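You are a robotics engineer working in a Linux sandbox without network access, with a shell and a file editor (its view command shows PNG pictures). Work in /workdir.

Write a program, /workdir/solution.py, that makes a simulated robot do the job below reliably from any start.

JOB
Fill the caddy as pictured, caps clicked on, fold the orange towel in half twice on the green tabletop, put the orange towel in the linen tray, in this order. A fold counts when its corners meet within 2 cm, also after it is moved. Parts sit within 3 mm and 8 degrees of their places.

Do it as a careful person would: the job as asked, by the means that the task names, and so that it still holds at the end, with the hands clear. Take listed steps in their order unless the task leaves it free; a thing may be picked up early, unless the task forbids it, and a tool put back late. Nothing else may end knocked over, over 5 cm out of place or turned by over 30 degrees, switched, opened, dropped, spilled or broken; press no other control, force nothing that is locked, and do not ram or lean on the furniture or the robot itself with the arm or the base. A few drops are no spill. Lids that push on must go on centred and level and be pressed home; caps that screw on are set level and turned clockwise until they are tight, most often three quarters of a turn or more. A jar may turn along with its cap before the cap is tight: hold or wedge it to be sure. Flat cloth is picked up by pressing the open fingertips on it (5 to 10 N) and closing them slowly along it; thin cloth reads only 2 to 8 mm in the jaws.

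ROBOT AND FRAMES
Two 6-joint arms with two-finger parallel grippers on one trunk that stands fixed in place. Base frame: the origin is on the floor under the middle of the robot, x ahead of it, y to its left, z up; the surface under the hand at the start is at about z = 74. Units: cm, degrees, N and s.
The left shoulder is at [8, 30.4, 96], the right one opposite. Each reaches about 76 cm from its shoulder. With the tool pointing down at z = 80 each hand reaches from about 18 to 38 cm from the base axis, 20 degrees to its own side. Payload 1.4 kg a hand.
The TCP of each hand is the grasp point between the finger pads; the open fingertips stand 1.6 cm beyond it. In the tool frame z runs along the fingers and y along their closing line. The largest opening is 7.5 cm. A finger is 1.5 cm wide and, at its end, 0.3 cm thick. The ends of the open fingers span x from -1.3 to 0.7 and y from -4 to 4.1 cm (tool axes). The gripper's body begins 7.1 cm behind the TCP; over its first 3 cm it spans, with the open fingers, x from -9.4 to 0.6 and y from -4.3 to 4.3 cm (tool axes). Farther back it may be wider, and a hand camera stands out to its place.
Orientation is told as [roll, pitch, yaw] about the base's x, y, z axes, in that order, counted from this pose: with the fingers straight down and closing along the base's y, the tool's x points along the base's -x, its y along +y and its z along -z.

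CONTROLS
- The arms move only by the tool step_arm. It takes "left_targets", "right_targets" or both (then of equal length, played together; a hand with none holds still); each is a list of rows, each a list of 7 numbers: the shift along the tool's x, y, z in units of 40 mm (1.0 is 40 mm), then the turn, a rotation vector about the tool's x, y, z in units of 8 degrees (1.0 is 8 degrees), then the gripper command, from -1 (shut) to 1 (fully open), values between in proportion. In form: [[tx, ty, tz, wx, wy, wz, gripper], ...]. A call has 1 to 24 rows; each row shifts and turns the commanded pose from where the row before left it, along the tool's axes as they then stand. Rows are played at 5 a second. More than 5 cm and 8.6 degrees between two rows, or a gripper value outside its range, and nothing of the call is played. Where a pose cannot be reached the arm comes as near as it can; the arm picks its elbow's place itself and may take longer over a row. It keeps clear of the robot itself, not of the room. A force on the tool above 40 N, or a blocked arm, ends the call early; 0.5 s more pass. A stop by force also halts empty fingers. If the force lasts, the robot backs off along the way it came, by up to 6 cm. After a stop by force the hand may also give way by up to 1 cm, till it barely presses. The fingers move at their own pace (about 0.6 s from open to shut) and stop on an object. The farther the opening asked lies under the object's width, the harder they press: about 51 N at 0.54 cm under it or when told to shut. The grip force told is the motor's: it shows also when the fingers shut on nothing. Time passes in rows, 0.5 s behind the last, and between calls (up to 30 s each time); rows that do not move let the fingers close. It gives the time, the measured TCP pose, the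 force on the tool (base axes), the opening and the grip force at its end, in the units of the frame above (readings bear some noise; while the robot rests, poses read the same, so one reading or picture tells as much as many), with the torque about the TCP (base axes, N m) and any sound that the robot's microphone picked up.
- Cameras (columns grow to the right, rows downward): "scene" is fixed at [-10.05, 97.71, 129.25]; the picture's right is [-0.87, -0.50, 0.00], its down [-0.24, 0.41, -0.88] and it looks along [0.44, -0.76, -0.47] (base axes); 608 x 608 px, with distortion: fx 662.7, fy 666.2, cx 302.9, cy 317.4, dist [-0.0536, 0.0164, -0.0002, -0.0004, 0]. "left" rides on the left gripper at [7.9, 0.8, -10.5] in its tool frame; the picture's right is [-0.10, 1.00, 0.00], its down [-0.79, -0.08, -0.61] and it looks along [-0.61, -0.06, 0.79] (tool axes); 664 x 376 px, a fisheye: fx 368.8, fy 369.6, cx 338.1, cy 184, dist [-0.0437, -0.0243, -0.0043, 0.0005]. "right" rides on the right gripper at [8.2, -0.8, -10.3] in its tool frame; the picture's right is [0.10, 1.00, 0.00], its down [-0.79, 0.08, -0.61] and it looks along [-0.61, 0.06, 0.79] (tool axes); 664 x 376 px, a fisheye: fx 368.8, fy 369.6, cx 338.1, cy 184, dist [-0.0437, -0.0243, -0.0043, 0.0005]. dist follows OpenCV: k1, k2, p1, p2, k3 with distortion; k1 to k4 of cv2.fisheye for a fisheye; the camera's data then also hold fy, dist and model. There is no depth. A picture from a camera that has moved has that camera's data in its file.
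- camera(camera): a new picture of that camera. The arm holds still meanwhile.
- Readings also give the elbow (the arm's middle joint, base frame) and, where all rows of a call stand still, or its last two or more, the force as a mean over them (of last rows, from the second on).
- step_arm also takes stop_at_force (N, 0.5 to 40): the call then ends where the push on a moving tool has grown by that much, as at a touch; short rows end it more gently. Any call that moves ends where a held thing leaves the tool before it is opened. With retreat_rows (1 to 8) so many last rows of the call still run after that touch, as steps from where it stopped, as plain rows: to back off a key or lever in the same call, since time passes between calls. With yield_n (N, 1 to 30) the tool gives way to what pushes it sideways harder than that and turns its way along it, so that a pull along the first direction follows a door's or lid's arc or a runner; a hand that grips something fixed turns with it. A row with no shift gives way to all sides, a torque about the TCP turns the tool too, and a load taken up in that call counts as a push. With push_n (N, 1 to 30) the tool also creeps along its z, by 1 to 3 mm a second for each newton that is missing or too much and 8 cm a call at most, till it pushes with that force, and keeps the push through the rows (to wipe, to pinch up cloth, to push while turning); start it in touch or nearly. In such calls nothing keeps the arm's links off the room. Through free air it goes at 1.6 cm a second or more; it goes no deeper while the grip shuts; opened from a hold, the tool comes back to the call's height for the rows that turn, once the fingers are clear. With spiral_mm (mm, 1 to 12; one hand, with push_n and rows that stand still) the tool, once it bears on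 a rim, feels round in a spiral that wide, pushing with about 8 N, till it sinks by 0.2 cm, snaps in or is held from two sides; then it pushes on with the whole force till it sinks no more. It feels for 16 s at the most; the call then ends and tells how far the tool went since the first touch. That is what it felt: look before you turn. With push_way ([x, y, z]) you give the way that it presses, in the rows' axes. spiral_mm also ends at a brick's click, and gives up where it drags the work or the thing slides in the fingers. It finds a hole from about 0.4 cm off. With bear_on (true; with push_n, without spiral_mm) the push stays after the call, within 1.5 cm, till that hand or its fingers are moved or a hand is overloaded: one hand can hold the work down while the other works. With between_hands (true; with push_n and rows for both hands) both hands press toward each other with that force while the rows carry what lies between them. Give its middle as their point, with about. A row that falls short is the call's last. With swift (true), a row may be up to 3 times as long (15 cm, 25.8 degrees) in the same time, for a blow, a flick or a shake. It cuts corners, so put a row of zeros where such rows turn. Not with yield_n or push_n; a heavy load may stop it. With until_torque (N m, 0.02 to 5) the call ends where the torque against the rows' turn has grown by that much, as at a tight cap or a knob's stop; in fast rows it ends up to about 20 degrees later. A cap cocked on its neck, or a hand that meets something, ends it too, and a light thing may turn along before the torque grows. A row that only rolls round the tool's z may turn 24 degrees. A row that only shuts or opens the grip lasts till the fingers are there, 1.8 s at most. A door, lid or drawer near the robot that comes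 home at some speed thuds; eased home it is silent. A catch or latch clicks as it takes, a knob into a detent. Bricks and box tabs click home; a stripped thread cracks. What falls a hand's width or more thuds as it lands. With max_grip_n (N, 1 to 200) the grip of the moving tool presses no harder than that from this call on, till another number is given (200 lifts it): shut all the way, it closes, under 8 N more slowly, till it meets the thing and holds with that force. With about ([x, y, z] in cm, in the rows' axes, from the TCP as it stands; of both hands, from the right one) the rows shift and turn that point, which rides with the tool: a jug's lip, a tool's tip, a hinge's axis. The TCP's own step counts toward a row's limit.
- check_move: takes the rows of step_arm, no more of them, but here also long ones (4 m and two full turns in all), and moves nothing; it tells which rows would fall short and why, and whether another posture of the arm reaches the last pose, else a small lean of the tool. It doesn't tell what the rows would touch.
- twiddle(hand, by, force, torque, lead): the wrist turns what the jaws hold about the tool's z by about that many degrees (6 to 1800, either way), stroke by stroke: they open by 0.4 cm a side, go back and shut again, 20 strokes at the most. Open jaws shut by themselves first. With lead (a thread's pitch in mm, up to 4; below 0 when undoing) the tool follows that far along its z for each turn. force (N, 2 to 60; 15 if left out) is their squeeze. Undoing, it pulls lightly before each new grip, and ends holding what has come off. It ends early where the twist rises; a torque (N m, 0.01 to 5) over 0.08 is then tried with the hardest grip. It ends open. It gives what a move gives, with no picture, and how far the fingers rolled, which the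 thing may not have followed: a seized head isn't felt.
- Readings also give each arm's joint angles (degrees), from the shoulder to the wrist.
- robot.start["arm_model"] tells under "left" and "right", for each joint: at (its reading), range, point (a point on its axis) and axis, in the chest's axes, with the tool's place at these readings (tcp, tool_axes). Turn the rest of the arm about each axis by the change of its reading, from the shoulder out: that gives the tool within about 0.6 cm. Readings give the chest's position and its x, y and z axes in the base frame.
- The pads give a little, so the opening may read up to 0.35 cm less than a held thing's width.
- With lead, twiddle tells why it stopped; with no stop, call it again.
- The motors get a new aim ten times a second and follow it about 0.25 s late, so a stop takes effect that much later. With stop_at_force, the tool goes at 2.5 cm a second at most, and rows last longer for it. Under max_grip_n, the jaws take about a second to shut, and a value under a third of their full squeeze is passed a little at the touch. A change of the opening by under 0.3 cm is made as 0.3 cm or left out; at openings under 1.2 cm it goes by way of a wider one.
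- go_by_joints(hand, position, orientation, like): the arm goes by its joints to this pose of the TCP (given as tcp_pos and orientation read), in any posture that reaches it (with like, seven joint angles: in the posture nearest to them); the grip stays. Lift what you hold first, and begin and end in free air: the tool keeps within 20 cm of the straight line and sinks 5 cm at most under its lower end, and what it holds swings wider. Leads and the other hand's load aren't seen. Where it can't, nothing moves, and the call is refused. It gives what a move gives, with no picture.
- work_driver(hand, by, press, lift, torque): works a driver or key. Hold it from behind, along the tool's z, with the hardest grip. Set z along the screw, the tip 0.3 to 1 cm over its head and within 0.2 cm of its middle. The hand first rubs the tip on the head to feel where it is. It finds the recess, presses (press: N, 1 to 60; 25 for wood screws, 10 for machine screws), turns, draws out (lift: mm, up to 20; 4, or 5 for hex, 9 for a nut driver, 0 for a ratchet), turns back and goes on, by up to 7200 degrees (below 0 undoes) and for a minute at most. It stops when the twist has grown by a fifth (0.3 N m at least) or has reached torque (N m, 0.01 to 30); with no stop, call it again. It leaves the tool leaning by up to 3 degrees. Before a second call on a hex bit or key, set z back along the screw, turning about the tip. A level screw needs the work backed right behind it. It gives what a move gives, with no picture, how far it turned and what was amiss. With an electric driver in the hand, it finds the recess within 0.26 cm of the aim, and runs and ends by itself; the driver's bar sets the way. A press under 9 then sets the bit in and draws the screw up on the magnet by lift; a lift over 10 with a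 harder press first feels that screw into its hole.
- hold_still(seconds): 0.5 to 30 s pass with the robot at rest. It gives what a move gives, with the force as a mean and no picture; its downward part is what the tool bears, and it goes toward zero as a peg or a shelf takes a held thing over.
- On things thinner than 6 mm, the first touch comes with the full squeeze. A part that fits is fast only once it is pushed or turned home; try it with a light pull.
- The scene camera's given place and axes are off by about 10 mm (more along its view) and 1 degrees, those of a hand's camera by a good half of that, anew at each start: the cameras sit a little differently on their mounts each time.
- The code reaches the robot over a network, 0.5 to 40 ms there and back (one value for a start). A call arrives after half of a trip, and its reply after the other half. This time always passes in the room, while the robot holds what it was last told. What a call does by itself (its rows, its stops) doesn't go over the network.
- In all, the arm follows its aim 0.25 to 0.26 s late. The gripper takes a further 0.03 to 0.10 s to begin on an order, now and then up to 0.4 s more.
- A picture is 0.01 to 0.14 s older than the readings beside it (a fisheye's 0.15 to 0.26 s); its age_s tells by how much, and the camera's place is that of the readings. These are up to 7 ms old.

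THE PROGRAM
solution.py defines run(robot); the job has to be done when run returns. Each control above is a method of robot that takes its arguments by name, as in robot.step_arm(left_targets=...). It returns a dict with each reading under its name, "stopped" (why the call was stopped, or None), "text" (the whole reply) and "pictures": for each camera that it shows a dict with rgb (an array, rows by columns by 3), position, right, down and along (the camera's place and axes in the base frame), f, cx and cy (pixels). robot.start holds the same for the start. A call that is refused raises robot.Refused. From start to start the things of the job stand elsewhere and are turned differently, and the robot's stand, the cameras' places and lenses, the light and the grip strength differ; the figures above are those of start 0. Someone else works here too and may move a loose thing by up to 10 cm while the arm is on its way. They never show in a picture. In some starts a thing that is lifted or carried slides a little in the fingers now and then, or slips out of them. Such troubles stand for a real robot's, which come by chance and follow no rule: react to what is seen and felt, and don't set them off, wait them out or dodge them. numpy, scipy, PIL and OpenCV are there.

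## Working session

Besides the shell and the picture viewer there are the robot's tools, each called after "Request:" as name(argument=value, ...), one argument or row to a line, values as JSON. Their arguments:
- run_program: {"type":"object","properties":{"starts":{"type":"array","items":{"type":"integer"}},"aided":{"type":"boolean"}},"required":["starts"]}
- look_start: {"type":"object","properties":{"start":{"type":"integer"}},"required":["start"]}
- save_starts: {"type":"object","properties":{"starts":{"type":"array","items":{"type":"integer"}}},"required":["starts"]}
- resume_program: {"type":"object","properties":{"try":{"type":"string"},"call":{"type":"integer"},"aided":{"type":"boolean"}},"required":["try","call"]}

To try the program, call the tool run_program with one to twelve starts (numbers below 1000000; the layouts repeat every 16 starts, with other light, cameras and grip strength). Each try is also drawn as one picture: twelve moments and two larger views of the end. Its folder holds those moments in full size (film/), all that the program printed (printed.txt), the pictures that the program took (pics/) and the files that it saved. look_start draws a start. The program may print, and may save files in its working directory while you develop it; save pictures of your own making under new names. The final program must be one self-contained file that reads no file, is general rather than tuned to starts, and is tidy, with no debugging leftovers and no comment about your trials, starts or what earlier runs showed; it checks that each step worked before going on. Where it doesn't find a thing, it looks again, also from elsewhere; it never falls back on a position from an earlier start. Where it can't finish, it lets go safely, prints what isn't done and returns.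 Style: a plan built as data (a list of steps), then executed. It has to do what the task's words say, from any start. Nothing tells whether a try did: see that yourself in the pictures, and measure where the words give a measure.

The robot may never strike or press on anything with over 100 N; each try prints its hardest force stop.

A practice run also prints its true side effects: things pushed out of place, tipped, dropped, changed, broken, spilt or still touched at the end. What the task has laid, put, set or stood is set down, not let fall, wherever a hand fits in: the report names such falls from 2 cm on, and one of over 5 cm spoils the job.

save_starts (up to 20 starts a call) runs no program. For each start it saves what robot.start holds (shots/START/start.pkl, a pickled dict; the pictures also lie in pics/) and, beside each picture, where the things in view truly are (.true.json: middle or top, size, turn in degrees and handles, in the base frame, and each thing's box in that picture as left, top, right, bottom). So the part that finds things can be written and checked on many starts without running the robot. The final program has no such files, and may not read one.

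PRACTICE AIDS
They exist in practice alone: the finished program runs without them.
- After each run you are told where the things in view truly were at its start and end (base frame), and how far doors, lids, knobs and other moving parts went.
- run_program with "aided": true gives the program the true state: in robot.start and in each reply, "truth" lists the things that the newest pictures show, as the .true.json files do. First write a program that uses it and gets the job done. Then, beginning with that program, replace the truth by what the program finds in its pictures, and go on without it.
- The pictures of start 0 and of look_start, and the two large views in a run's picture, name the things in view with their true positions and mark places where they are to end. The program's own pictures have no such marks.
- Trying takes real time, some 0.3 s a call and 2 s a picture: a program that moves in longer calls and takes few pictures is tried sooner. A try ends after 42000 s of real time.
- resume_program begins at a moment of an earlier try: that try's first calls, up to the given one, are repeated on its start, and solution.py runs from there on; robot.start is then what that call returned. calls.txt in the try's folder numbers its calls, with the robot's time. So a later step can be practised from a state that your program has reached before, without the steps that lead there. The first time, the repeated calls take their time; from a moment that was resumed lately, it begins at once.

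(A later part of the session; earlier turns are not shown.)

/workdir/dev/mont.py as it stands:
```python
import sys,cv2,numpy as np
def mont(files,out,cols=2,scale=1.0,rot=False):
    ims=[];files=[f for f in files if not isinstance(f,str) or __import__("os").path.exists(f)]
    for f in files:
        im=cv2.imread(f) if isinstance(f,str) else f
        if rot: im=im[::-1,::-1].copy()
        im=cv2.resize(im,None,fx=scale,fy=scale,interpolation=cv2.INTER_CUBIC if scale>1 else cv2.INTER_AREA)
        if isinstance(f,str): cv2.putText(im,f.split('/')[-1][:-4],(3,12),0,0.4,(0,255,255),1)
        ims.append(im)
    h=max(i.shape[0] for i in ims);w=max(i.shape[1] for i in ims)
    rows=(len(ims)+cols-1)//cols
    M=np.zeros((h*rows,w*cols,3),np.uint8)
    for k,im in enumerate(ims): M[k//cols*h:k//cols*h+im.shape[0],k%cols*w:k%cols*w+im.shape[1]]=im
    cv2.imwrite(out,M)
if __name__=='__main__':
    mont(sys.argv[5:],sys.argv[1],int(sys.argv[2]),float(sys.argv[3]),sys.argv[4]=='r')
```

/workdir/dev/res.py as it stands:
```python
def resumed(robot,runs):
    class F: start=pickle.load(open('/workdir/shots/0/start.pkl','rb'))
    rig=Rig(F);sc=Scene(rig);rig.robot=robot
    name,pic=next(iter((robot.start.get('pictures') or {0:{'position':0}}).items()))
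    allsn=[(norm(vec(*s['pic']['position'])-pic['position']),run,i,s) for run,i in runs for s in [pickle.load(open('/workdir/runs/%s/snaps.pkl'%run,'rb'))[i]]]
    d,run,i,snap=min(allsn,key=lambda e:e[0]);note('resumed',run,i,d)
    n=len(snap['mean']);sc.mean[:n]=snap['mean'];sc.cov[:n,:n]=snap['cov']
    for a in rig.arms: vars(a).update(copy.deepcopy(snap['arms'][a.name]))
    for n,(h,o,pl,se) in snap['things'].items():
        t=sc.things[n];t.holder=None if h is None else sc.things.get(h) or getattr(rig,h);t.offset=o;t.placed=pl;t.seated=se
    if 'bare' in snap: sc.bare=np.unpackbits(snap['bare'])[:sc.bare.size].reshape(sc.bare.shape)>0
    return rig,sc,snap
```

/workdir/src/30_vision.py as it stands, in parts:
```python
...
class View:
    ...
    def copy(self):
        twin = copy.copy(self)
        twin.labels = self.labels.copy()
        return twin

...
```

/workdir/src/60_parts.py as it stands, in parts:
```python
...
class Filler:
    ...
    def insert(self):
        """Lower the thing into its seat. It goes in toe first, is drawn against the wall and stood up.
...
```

```bash
cd /workdir && cat dev/f1.py dev/f3.py; python3 dev/f1.py | tail -50
```

```text
import glob,re,sys,numpy as np
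def parse(l):
    m=re.search(r'((?:-?[\d.]+ ){3}\| (?:-?[\d.]+ ){3}\| (?:-?[\d.]+ ){3}\| (?:-?[\d.]+ ){3})sides.* L (.*) R (.*)',l)
    if not m: return None
    C=np.array([[float(x) for x in p.split()] for p in m.group(1).split('|')])
    return C,np.array(m.group(2).split(),float),np.array(m.group(3).split(),float)
for f in sorted(glob.glob('runs/0[6-9]*/log.txt')+glob.glob('runs/[1-9]*/log.txt')):
    L=open(f).read().splitlines();there=None;pin={}
    for l in L:
        m=re.search(r'pinched (left|right) .*\] (-?\d+) (-?\d+) ([\d.]+)',l)
        if m: pin[m.group(1)]=float(m.group(4))
        if re.search(r'\] there ',l): there=parse(l)
        if re.search(r's\d+ folded',l) and there is not None and parse(l):
            C,_,_=parse(l);T,HL,HR=there;out=[]
            for H in (HL,HR):
                i=np.argsort(np.linalg.norm(T-H[:3],axis=1));top,bot=sorted(i[:2],key=lambda k:-T[k,2]);out.append((top,bot,H))
            al=C[out[0][1]]-C[out[1][1]];al[2]=0;al/=np.linalg.norm(al);o=np.cross(al,[0,0,1])
            s=f.split('/')[1]
            for (top,bot,H),n in zip(out,('left','right')):
                s+=' | w %.2f/%.2f held(out %.1f al %.1f z %.1f) short %.1f -> out %.1f al %.1f z %.1f flap %.1f'%(pin.get(n,0),H[3],(T[top]-H[:3])@o,(T[top]-H[:3])@al,T[top,2]-H[2],(T[bot]-T[top])@o,(C[top]-C[bot])@o,(C[top]-C[bot])@al,C[top,2]-74,(C[top]-T[top])@o)
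            print(s,'idx',out[0][0],out[1][0]);there=None
"""corner offsets (along/lateral/up from the bottom corner) per stage; order: 2nd, 3rd, top"""
import glob,re,sys,numpy as np
from scipy.spatial.distance import pdist
exec(open('dev/f1.py').read().split('for f in')[0])
ORD={'start50':(0,3,2,1),'start64':(3,0,1,2),'start70':(3,0,1,2),'start65':(0,3,2,1),'start67':(3,0,1,2)}
for f in sorted(sum((glob.glob('runs/%s*/log.txt'%a) for a in sys.argv[1:]),[])):
    L=open(f).read().splitlines();order=ORD.get(f.split('/')[1][4:]);al=np.array([0,1.,0]);print(f)
    for l in L:
        m=re.search(r'rectangle \[.*?\] \[(.*?)\]',l)
        if m: al=np.array(m.group(1).split(),float);al*=np.sign(al[1])
        m=re.search(r'\] tray \[.*?\] (-?[\d.]+)',l)
        if m: ta=np.radians(float(m.group(1)))
        p=parse(l)
        if not p: continue
        C,HL,HR=p
        if re.search(r'\] there ',l):
            (t0,b0),(t1,b1)=[sorted(np.argsort(np.linalg.norm(C-H[:3],axis=1))[:2],key=lambda k:-C[k,2]) for H in (HL,HR)];order=(b0,t0,t1,b1)
        if pdist(C[:,:2]).max()<6 and order:
            a=-np.array([np.cos(ta),np.sin(ta),0]) if 'tray' in l else al;o=np.cross(a,[0,0,1]);D=C[list(order[1:])]-C[order[0]]
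            g=lambda v:' '.join('%4.1f'%x for x in v)
            print('  %-14s along %s  lat %s  up %s  xy %.1f 3d %.1f'%(re.search(r'\] (?:s\d+ )?([a-z ]*)',l).group(1),g(D@a),g(D@o),g(D[:,2]),pdist(C[:,:2]).max(),pdist(C).max()))
067_start36 | w 0.00/0.41 held(out -0.3 al 0.6 z 2.1) short 3.5 -> out 0.5 al -0.5 z 0.7 flap 3.9 | w 0.00/0.41 held(out 3.3 al -1.2 z 0.1) short -3.2 -> out -0.2 al -1.1 z 1.6 flap 0.1 idx 3 1
068_start36 | w 0.00/0.41 held(out -0.2 al 0.5 z 2.0) short 3.3 -> out 0.5 al 0.9 z 0.6 flap 3.8 | w 0.00/0.41 held(out 0.2 al -0.7 z 0.0) short 3.1 -> out 0.7 al 0.8 z 1.8 flap 4.0 idx 3 2
069_start36 | w 0.00/0.41 held(out -0.2 al 0.6 z 2.1) short 2.9 -> out 0.8 al 0.7 z 0.6 flap 3.7 | w 0.00/0.41 held(out 0.1 al -0.6 z 0.0) short 2.9 -> out 1.0 al 0.8 z 1.9 flap 4.1 idx 3 2
073_start50 | w 0.42/0.42 held(out 0.3 al 0.9 z 0.0) short 3.6 -> out 0.4 al -0.3 z 1.7 flap 4.0 | w 0.46/0.42 held(out -0.7 al -0.9 z 0.5) short 3.8 -> out -0.8 al -0.2 z 1.3 flap 2.9 idx 3 2
074_start50 | w 0.42/0.42 held(out 0.4 al 1.0 z -0.1) short 3.6 -> out 0.4 al -0.6 z 1.8 flap 4.2 | w 0.00/0.42 held(out -0.7 al -1.0 z 0.5) short 3.8 -> out -1.0 al -0.4 z 1.2 flap 2.6 idx 3 2
078_start50 | w 0.42/0.42 held(out 0.4 al 1.0 z 0.0) short 3.6 -> out 0.2 al 0.4 z 1.5 flap 3.8 | w 0.00/0.42 held(out -0.8 al -1.0 z 0.5) short 3.7 -> out -0.6 al 0.4 z 1.3 flap 3.0 idx 3 2
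081_start64 | w 0.42/0.40 held(out 1.7 al 2.0 z 0.0) short 3.9 -> out -0.1 al 0.5 z 1.3 flap 3.9 | w 0.40/0.40 held(out 2.1 al -0.8 z -0.5) short 4.2 -> out 0.3 al 0.3 z 1.6 flap 4.2 idx 0 1
081_start70 | w 0.39/0.39 held(out 0.4 al 1.7 z -0.3) short 3.7 -> out 0.1 al 0.7 z 1.4 flap 3.9 | w 0.42/0.42 held(out 0.7 al -0.2 z 0.1) short 3.8 -> out 0.3 al 0.3 z 1.6 flap 4.1 idx 0 1
085_start50 | w 0.42/0.42 held(out 0.3 al 1.0 z 0.0) short 3.9 -> out -0.2 al 1.1 z 1.4 flap 3.8 | w 0.00/0.42 held(out -0.7 al -1.0 z 0.5) short 3.8 -> out -0.7 al 1.0 z 1.2 flap 3.2 idx 3 2
086_start65 | w 0.42/0.41 held(out 0.2 al 0.6 z 0.1) short 4.0 -> out 0.2 al 0.7 z 1.4 flap 4.1 | w 0.41/0.41 held(out -0.9 al -1.3 z -0.2) short 3.7 -> out 0.3 al 0.7 z 1.5 flap 3.9 idx 3 2
086_start67 | w 0.30/0.30 held(out -0.4 al 1.0 z 0.4) short 4.0 -> out -1.3 al 0.6 z 1.2 flap 2.5 | w 0.37/0.33 held(out 0.3 al 0.0 z 0.5) short 3.9 -> out -1.5 al 1.1 z 1.7 flap 2.4 idx 0 1
087_start68 | w 0.40/0.40 held(out -0.1 al 1.5 z -0.1) short 3.8 -> out -0.1 al 1.6 z 1.7 flap 3.8 | w 0.40/0.40 held(out 0.1 al 0.1 z 1.6) short 4.0 -> out 0.4 al 1.4 z 1.5 flap 4.4 idx 0 1
087_start74 | w 0.42/0.40 held(out 0.7 al -0.1 z 1.0) short 3.7 -> out -3.8 al 0.6 z 4.6 flap -0.1 | w 0.81/0.45 held(out 0.4 al -1.1 z -0.1) short 4.4 -> out -3.5 al 2.0 z 1.5 flap 1.0 idx 3 2
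088_start72 | w 0.45/0.42 held(out 0.3 al 0.7 z 0.1) short 4.3 -> out -0.0 al 1.3 z 1.0 flap 4.4 | w 0.42/0.40 held(out -1.2 al -1.8 z -0.1) short 3.9 -> out 0.5 al 1.0 z 1.5 flap 4.4 idx 3 2
088_start72 | w 0.40/0.40 held(out 0.2 al 0.3 z 0.9) short 4.0 -> out -1.3 al 0.9 z 1.9 flap 2.6 | w 0.42/0.42 held(out -1.1 al -1.6 z -0.3) short 4.1 -> out -1.9 al 1.8 z 0.9 flap 2.2 idx 1 0
088_start72 | w 0.42/0.42 held(out 0.3 al 0.6 z -0.1) short 3.9 -> out -1.7 al 1.0 z 2.4 flap 2.4 | w 0.47/0.47 held(out -1.0 al -1.7 z 1.0) short 3.6 -> out -1.1 al 1.5 z 1.0 flap 2.2 idx 1 0
088_start72 | w 0.42/0.40 held(out 0.3 al 0.3 z 0.0) short 4.0 -> out -1.0 al 0.9 z 2.4 flap 3.1 | w 0.42/0.40 held(out -1.2 al -0.9 z 0.4) short 3.9 -> out -1.7 al 1.2 z 0.9 flap 2.1 idx 1 0
088_start75 | w 0.41/0.39 held(out 1.0 al 1.0 z 0.0) short 4.3 -> out -0.4 al 1.3 z 1.2 flap 3.9 | w 0.42/0.42 held(out 0.7 al -1.2 z 0.2) short 3.7 -> out 0.4 al 1.1 z 1.3 flap 4.1 idx 0 1
```

```bash
cd /workdir && cat dev/mm.py; ls runs/088_start72 | head -20; python3 dev/mm.py 088_start72 3 1.0 r129 r130 r133 r220 r265 r266 r323 r324 r327
```

```text
"""mm.py RUNNO COLS SCALE r4 s2 ... : montage of hand (upright) and cropped scene pictures"""
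import sys,glob;sys.path.insert(0,'/workdir/dev')
from mont import mont
import cv2
R=glob.glob('/workdir/runs/%s*/'%sys.argv[1])[0];ims=[]
for k in sys.argv[4:]:
    im=cv2.imread(R+'%s%03d.%s'%(k[0].lower(),int(k[1:]),'jpg' if k[0]=='o' else 'png'))
    if im is None: continue
    im=im[::-1,::-1].copy() if k[0]=='r' else im if k[0]=='o' else cv2.resize(im[0:344] if k[0]=='S' else im[130:400,70:547],(664,376))
    cv2.putText(im,k,(3,16),0,0.6,(0,255,255),1);ims.append(im)
mont(ims,'/workdir/v/m.png',int(sys.argv[2]),float(sys.argv[3]))
calls.txt
film
film.png
log.txt
o000.jpg
o001.jpg
o002.jpg
o003.jpg
o004.jpg
o005.jpg
o006.jpg
o007.jpg
o008.jpg
o009.jpg
o010.jpg
o011.jpg
o012.jpg
o013.jpg
o014.jpg
o015.jpg
```

View /workdir/v/m.png

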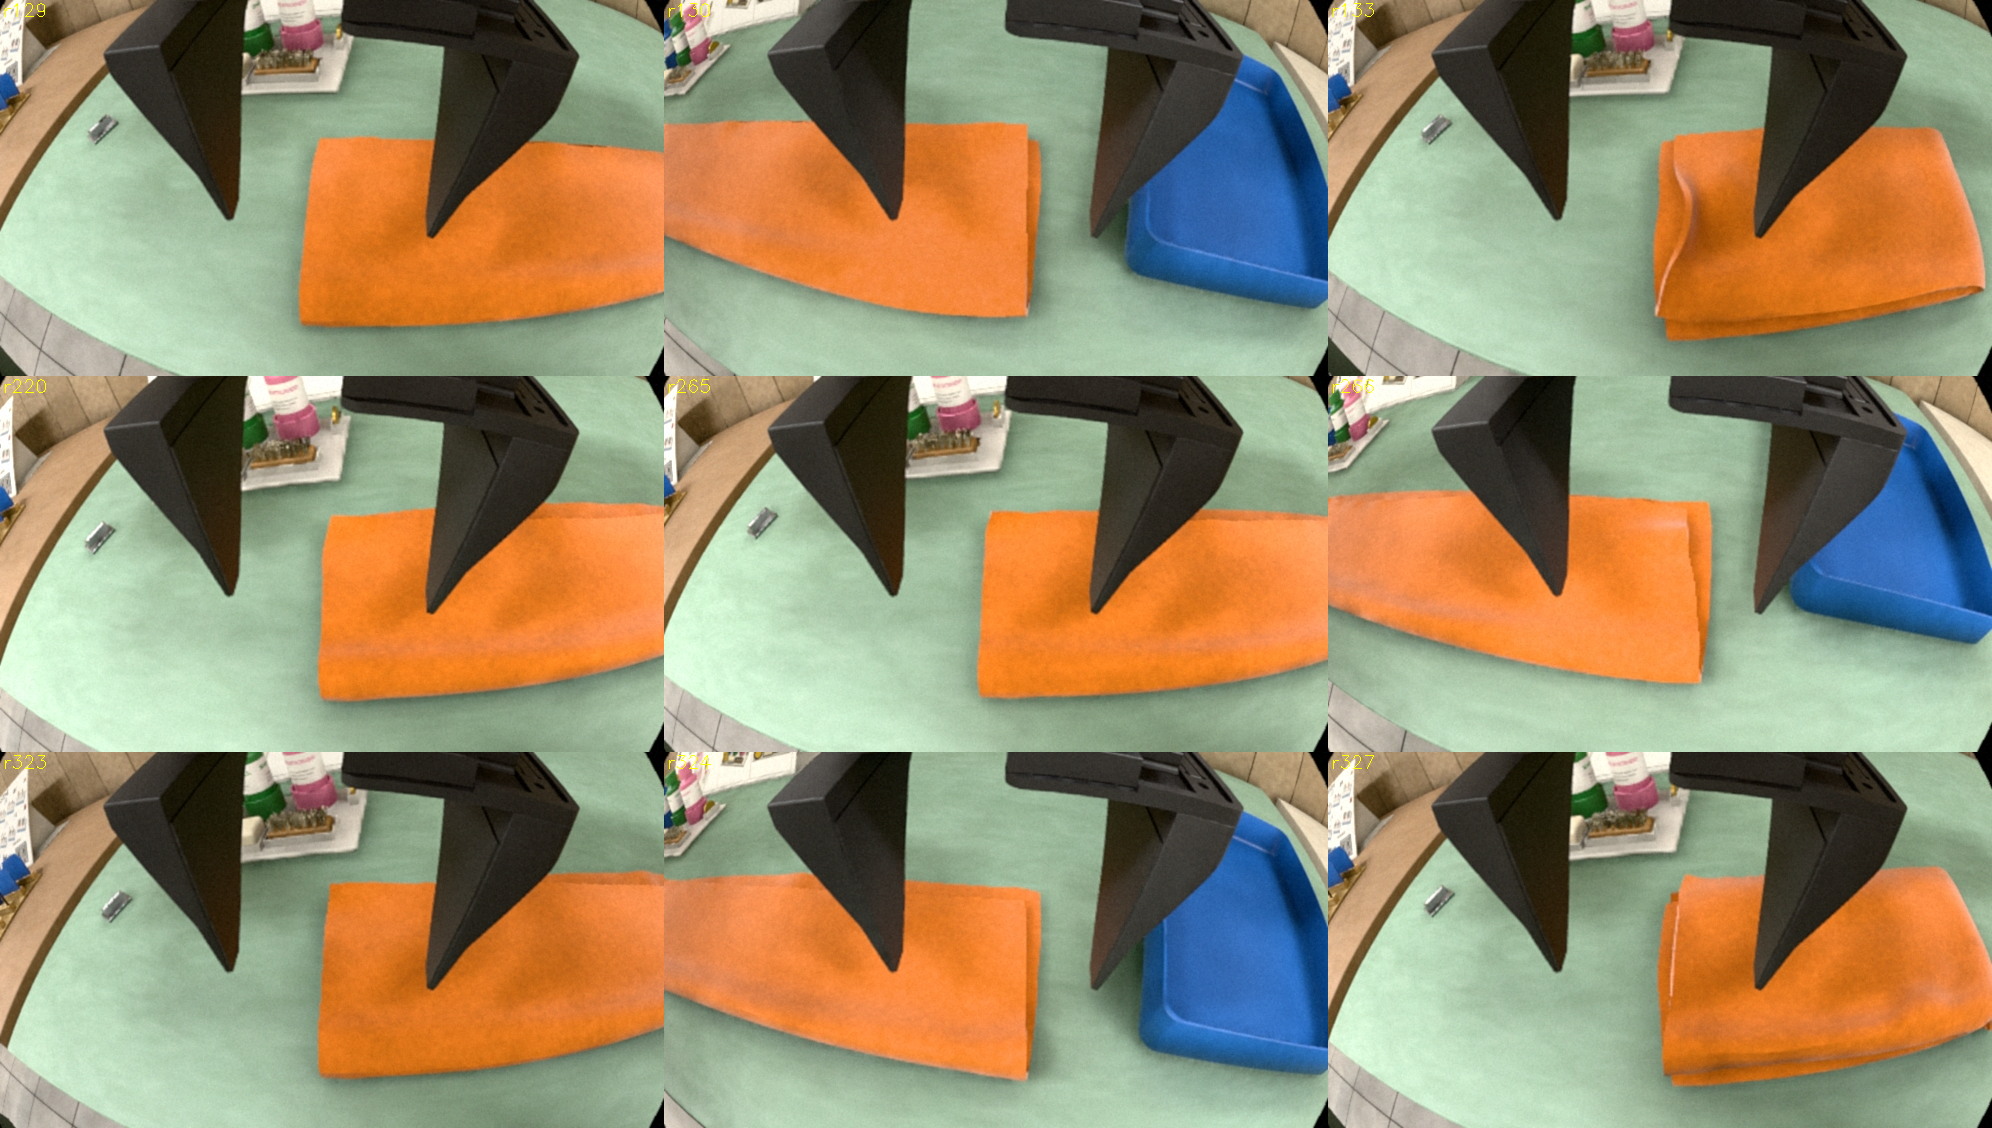

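```bash
cd /workdir && python3 - <<'E'
import cv2,sys
sys.path.insert(0,'dev')
from mont import mont
R='runs/088_start72/'
ims=[]
for k in (8,9,43,44,63,64,79,80):
    im=cv2.imread(R+'s%03d.png'%k)[215:365,200:465]
    im=cv2.resize(im,None,fx=2.5,fy=2.5,interpolation=cv2.INTER_CUBIC);cv2.putText(im,'s%d'%k,(3,16),0,0.6,(0,255,255),1);ims.append(cv2.resize(im,(664,376)))
for k in (126,127,217,218):
    im=cv2.imread(R+'r%03d.png'%k)[::-1,::-1].copy();cv2.putText(im,'r%d'%k,(3,16),0,0.6,(0,255,255),1);ims.append(im)
mont(ims,'v/m.png',4,0.75)
E
```

```text
(no output)
```

View /workdir/v/m.png

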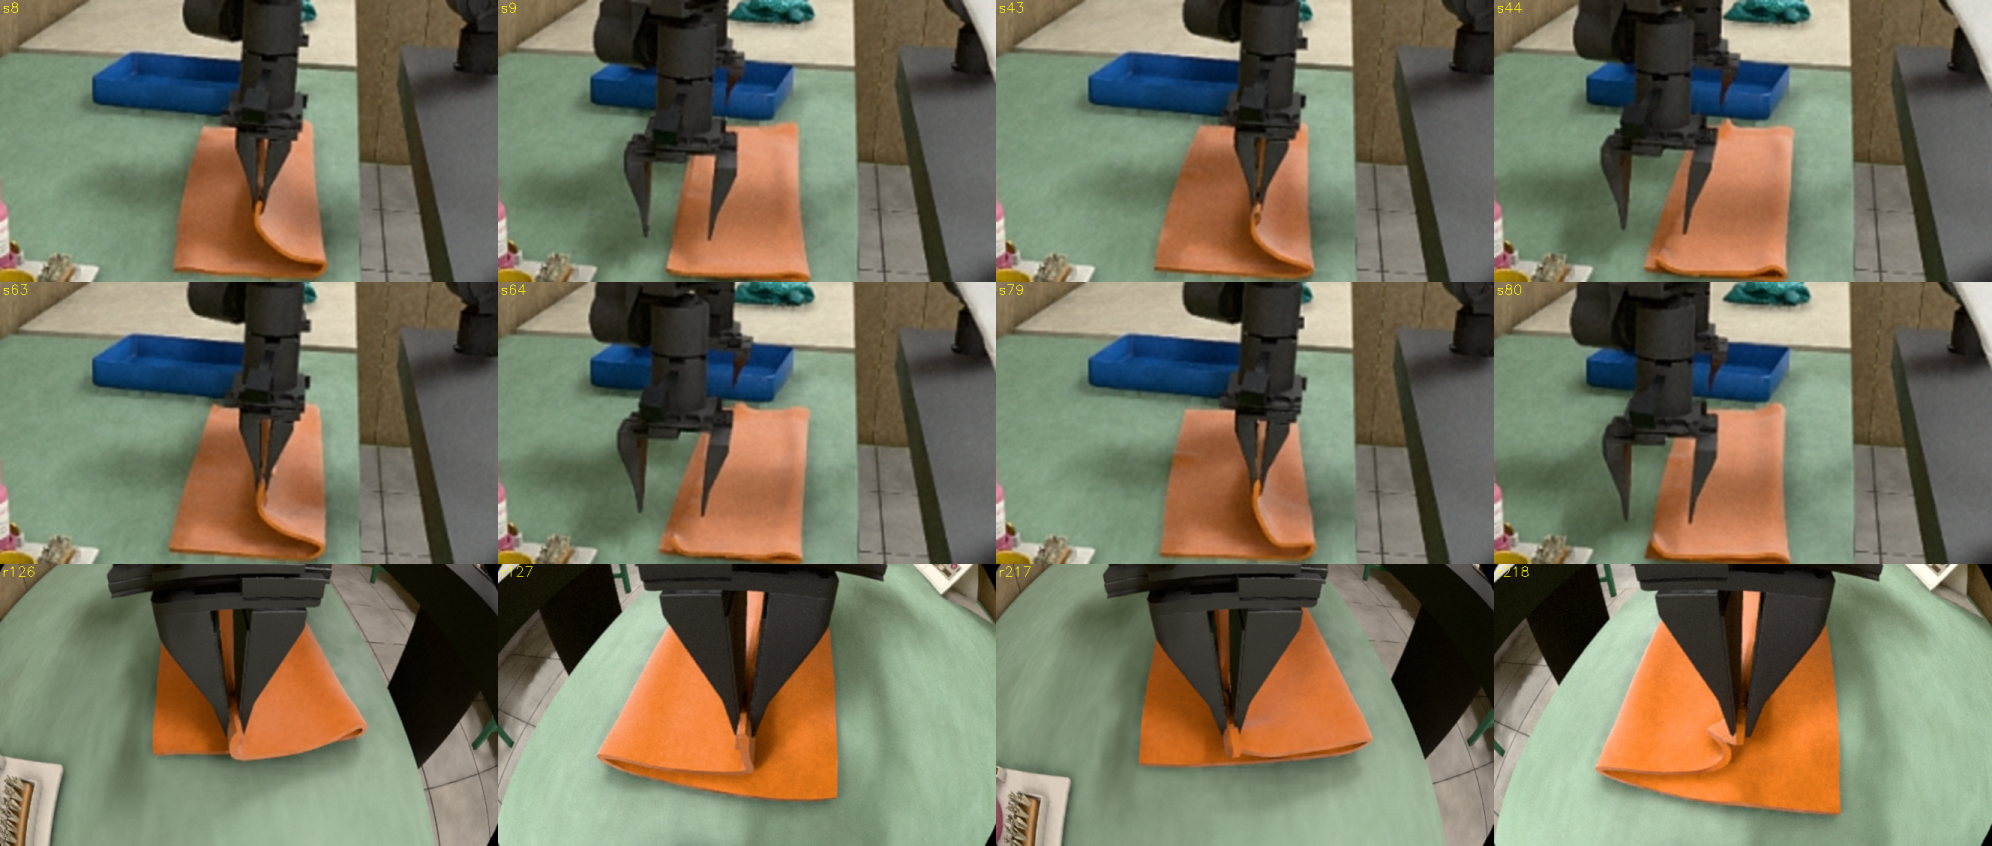

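```bash
cd /workdir; cat dev/ov.py; cat dev/k4.py; grep -n "patted\|breadth" runs/087_start68/log.txt runs/087_start74/log.txt runs/086*/log.txt | cut -c1-150
```

```text
"""offline views from a run's snapshots"""
import glob,pickle,sys,os,re,functools
sys.path.insert(0,'/workdir/dev')
from mont import mont
for f in sorted(glob.glob('/workdir/src/*.py')): exec(open(f).read())
def note(*a): pass
np.set_printoptions(suppress=True,linewidth=200,precision=2)
exec(open('/workdir/dev/res.py').read().replace("pickle.load(open('/workdir/runs/%s/snaps.pkl'%run,'rb'))","snaps(run)"))
@functools.cache
def snaps(run): return pickle.load(open('/workdir/runs/%s/snaps.pkl'%run,'rb'))
def oldview(run,i):
    run=glob.glob('/workdir/runs/%s*'%run)[0].split('/')[-1];s=snaps(run)[i]
    class Rb:
        start={}
        def camera(camera): return {'pictures':{camera:dict(s['pic'],rgb=cv2.imread('/workdir/runs/%s/r%03d.png'%(run,i))[...,::-1])}}
    rig,sc,snap=resumed(Rb,[(run,i)]);return sc.look(getattr(rig,s['arm']))
exec(open('/workdir/dev/ov.py').read())
for run in ('078_start50','085_start50','084_start64','081_start64','081_start70','086_start65','086_start67','087_start68','087_start74'):
    L=open('/workdir/runs/%s/log.txt'%run).read().splitlines();n=0;o=[]
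    for l in L:
        m=re.search(r'rectangle \[.*?\] \[(.*?)\]',l)
        if m: al=np.array(m.group(1).split(),float);al*=np.sign(al[1])
        m=re.search(r'\[(\d+) c\d+\] end \[(.*?)\]',l)
        if not m: continue
        k=int(m.group(1));p=np.array(m.group(2).split(),float);n+=1
        if n in (3,4) or n>6: continue
        class W: 
            right=None;folding=np.eye(4)
            class scene: look=lambda a:oldview(run,k)
        e=Folder.find_end(W,on_table(*p,bearing(al if n==1 else -al)),3.5,2 if n<3 else 3.4)
        o.append(e and '%.1f %.1f'%e[1:])
    print(run,o)
runs/087_start68/log.txt:156:  [156 c610] s23 patted MAX 1.7 44.7 11.0 75.0 | 44.9 11.3 75.5 | 44.8 9.6 76.3 | 45.1 9.8 74.5 sides 0.6 1.9 1.8 1.4 ope
runs/087_start74/log.txt:148:  [159 c583] s18 patted MAX 6.7 47.0 7.3 74.3 | 47.2 7.6 76.0 | 44.1 9.7 75.3 | 40.6 9.0 75.3 sides 1.7 3.8 3.6 6.7 open 
runs/086_start65/log.txt:177:  [162 c671] s31 patted MAX 1.8 40.5 20.0 74.3 | 40.2 18.8 76.3 | 39.7 20.3 75.6 | 40.5 20.6 75.1 sides 2.4 1.7 1.0 1.0 o
runs/086_start67/log.txt:124:  [165 c526] s8 patted MAX 2.2 47.9 8.3 74.9 | 47.8 8.8 75.6 | 49.3 7.2 75.8 | 49.0 8.1 74.3 sides 0.9 2.2 1.8 1.3 open 0
```

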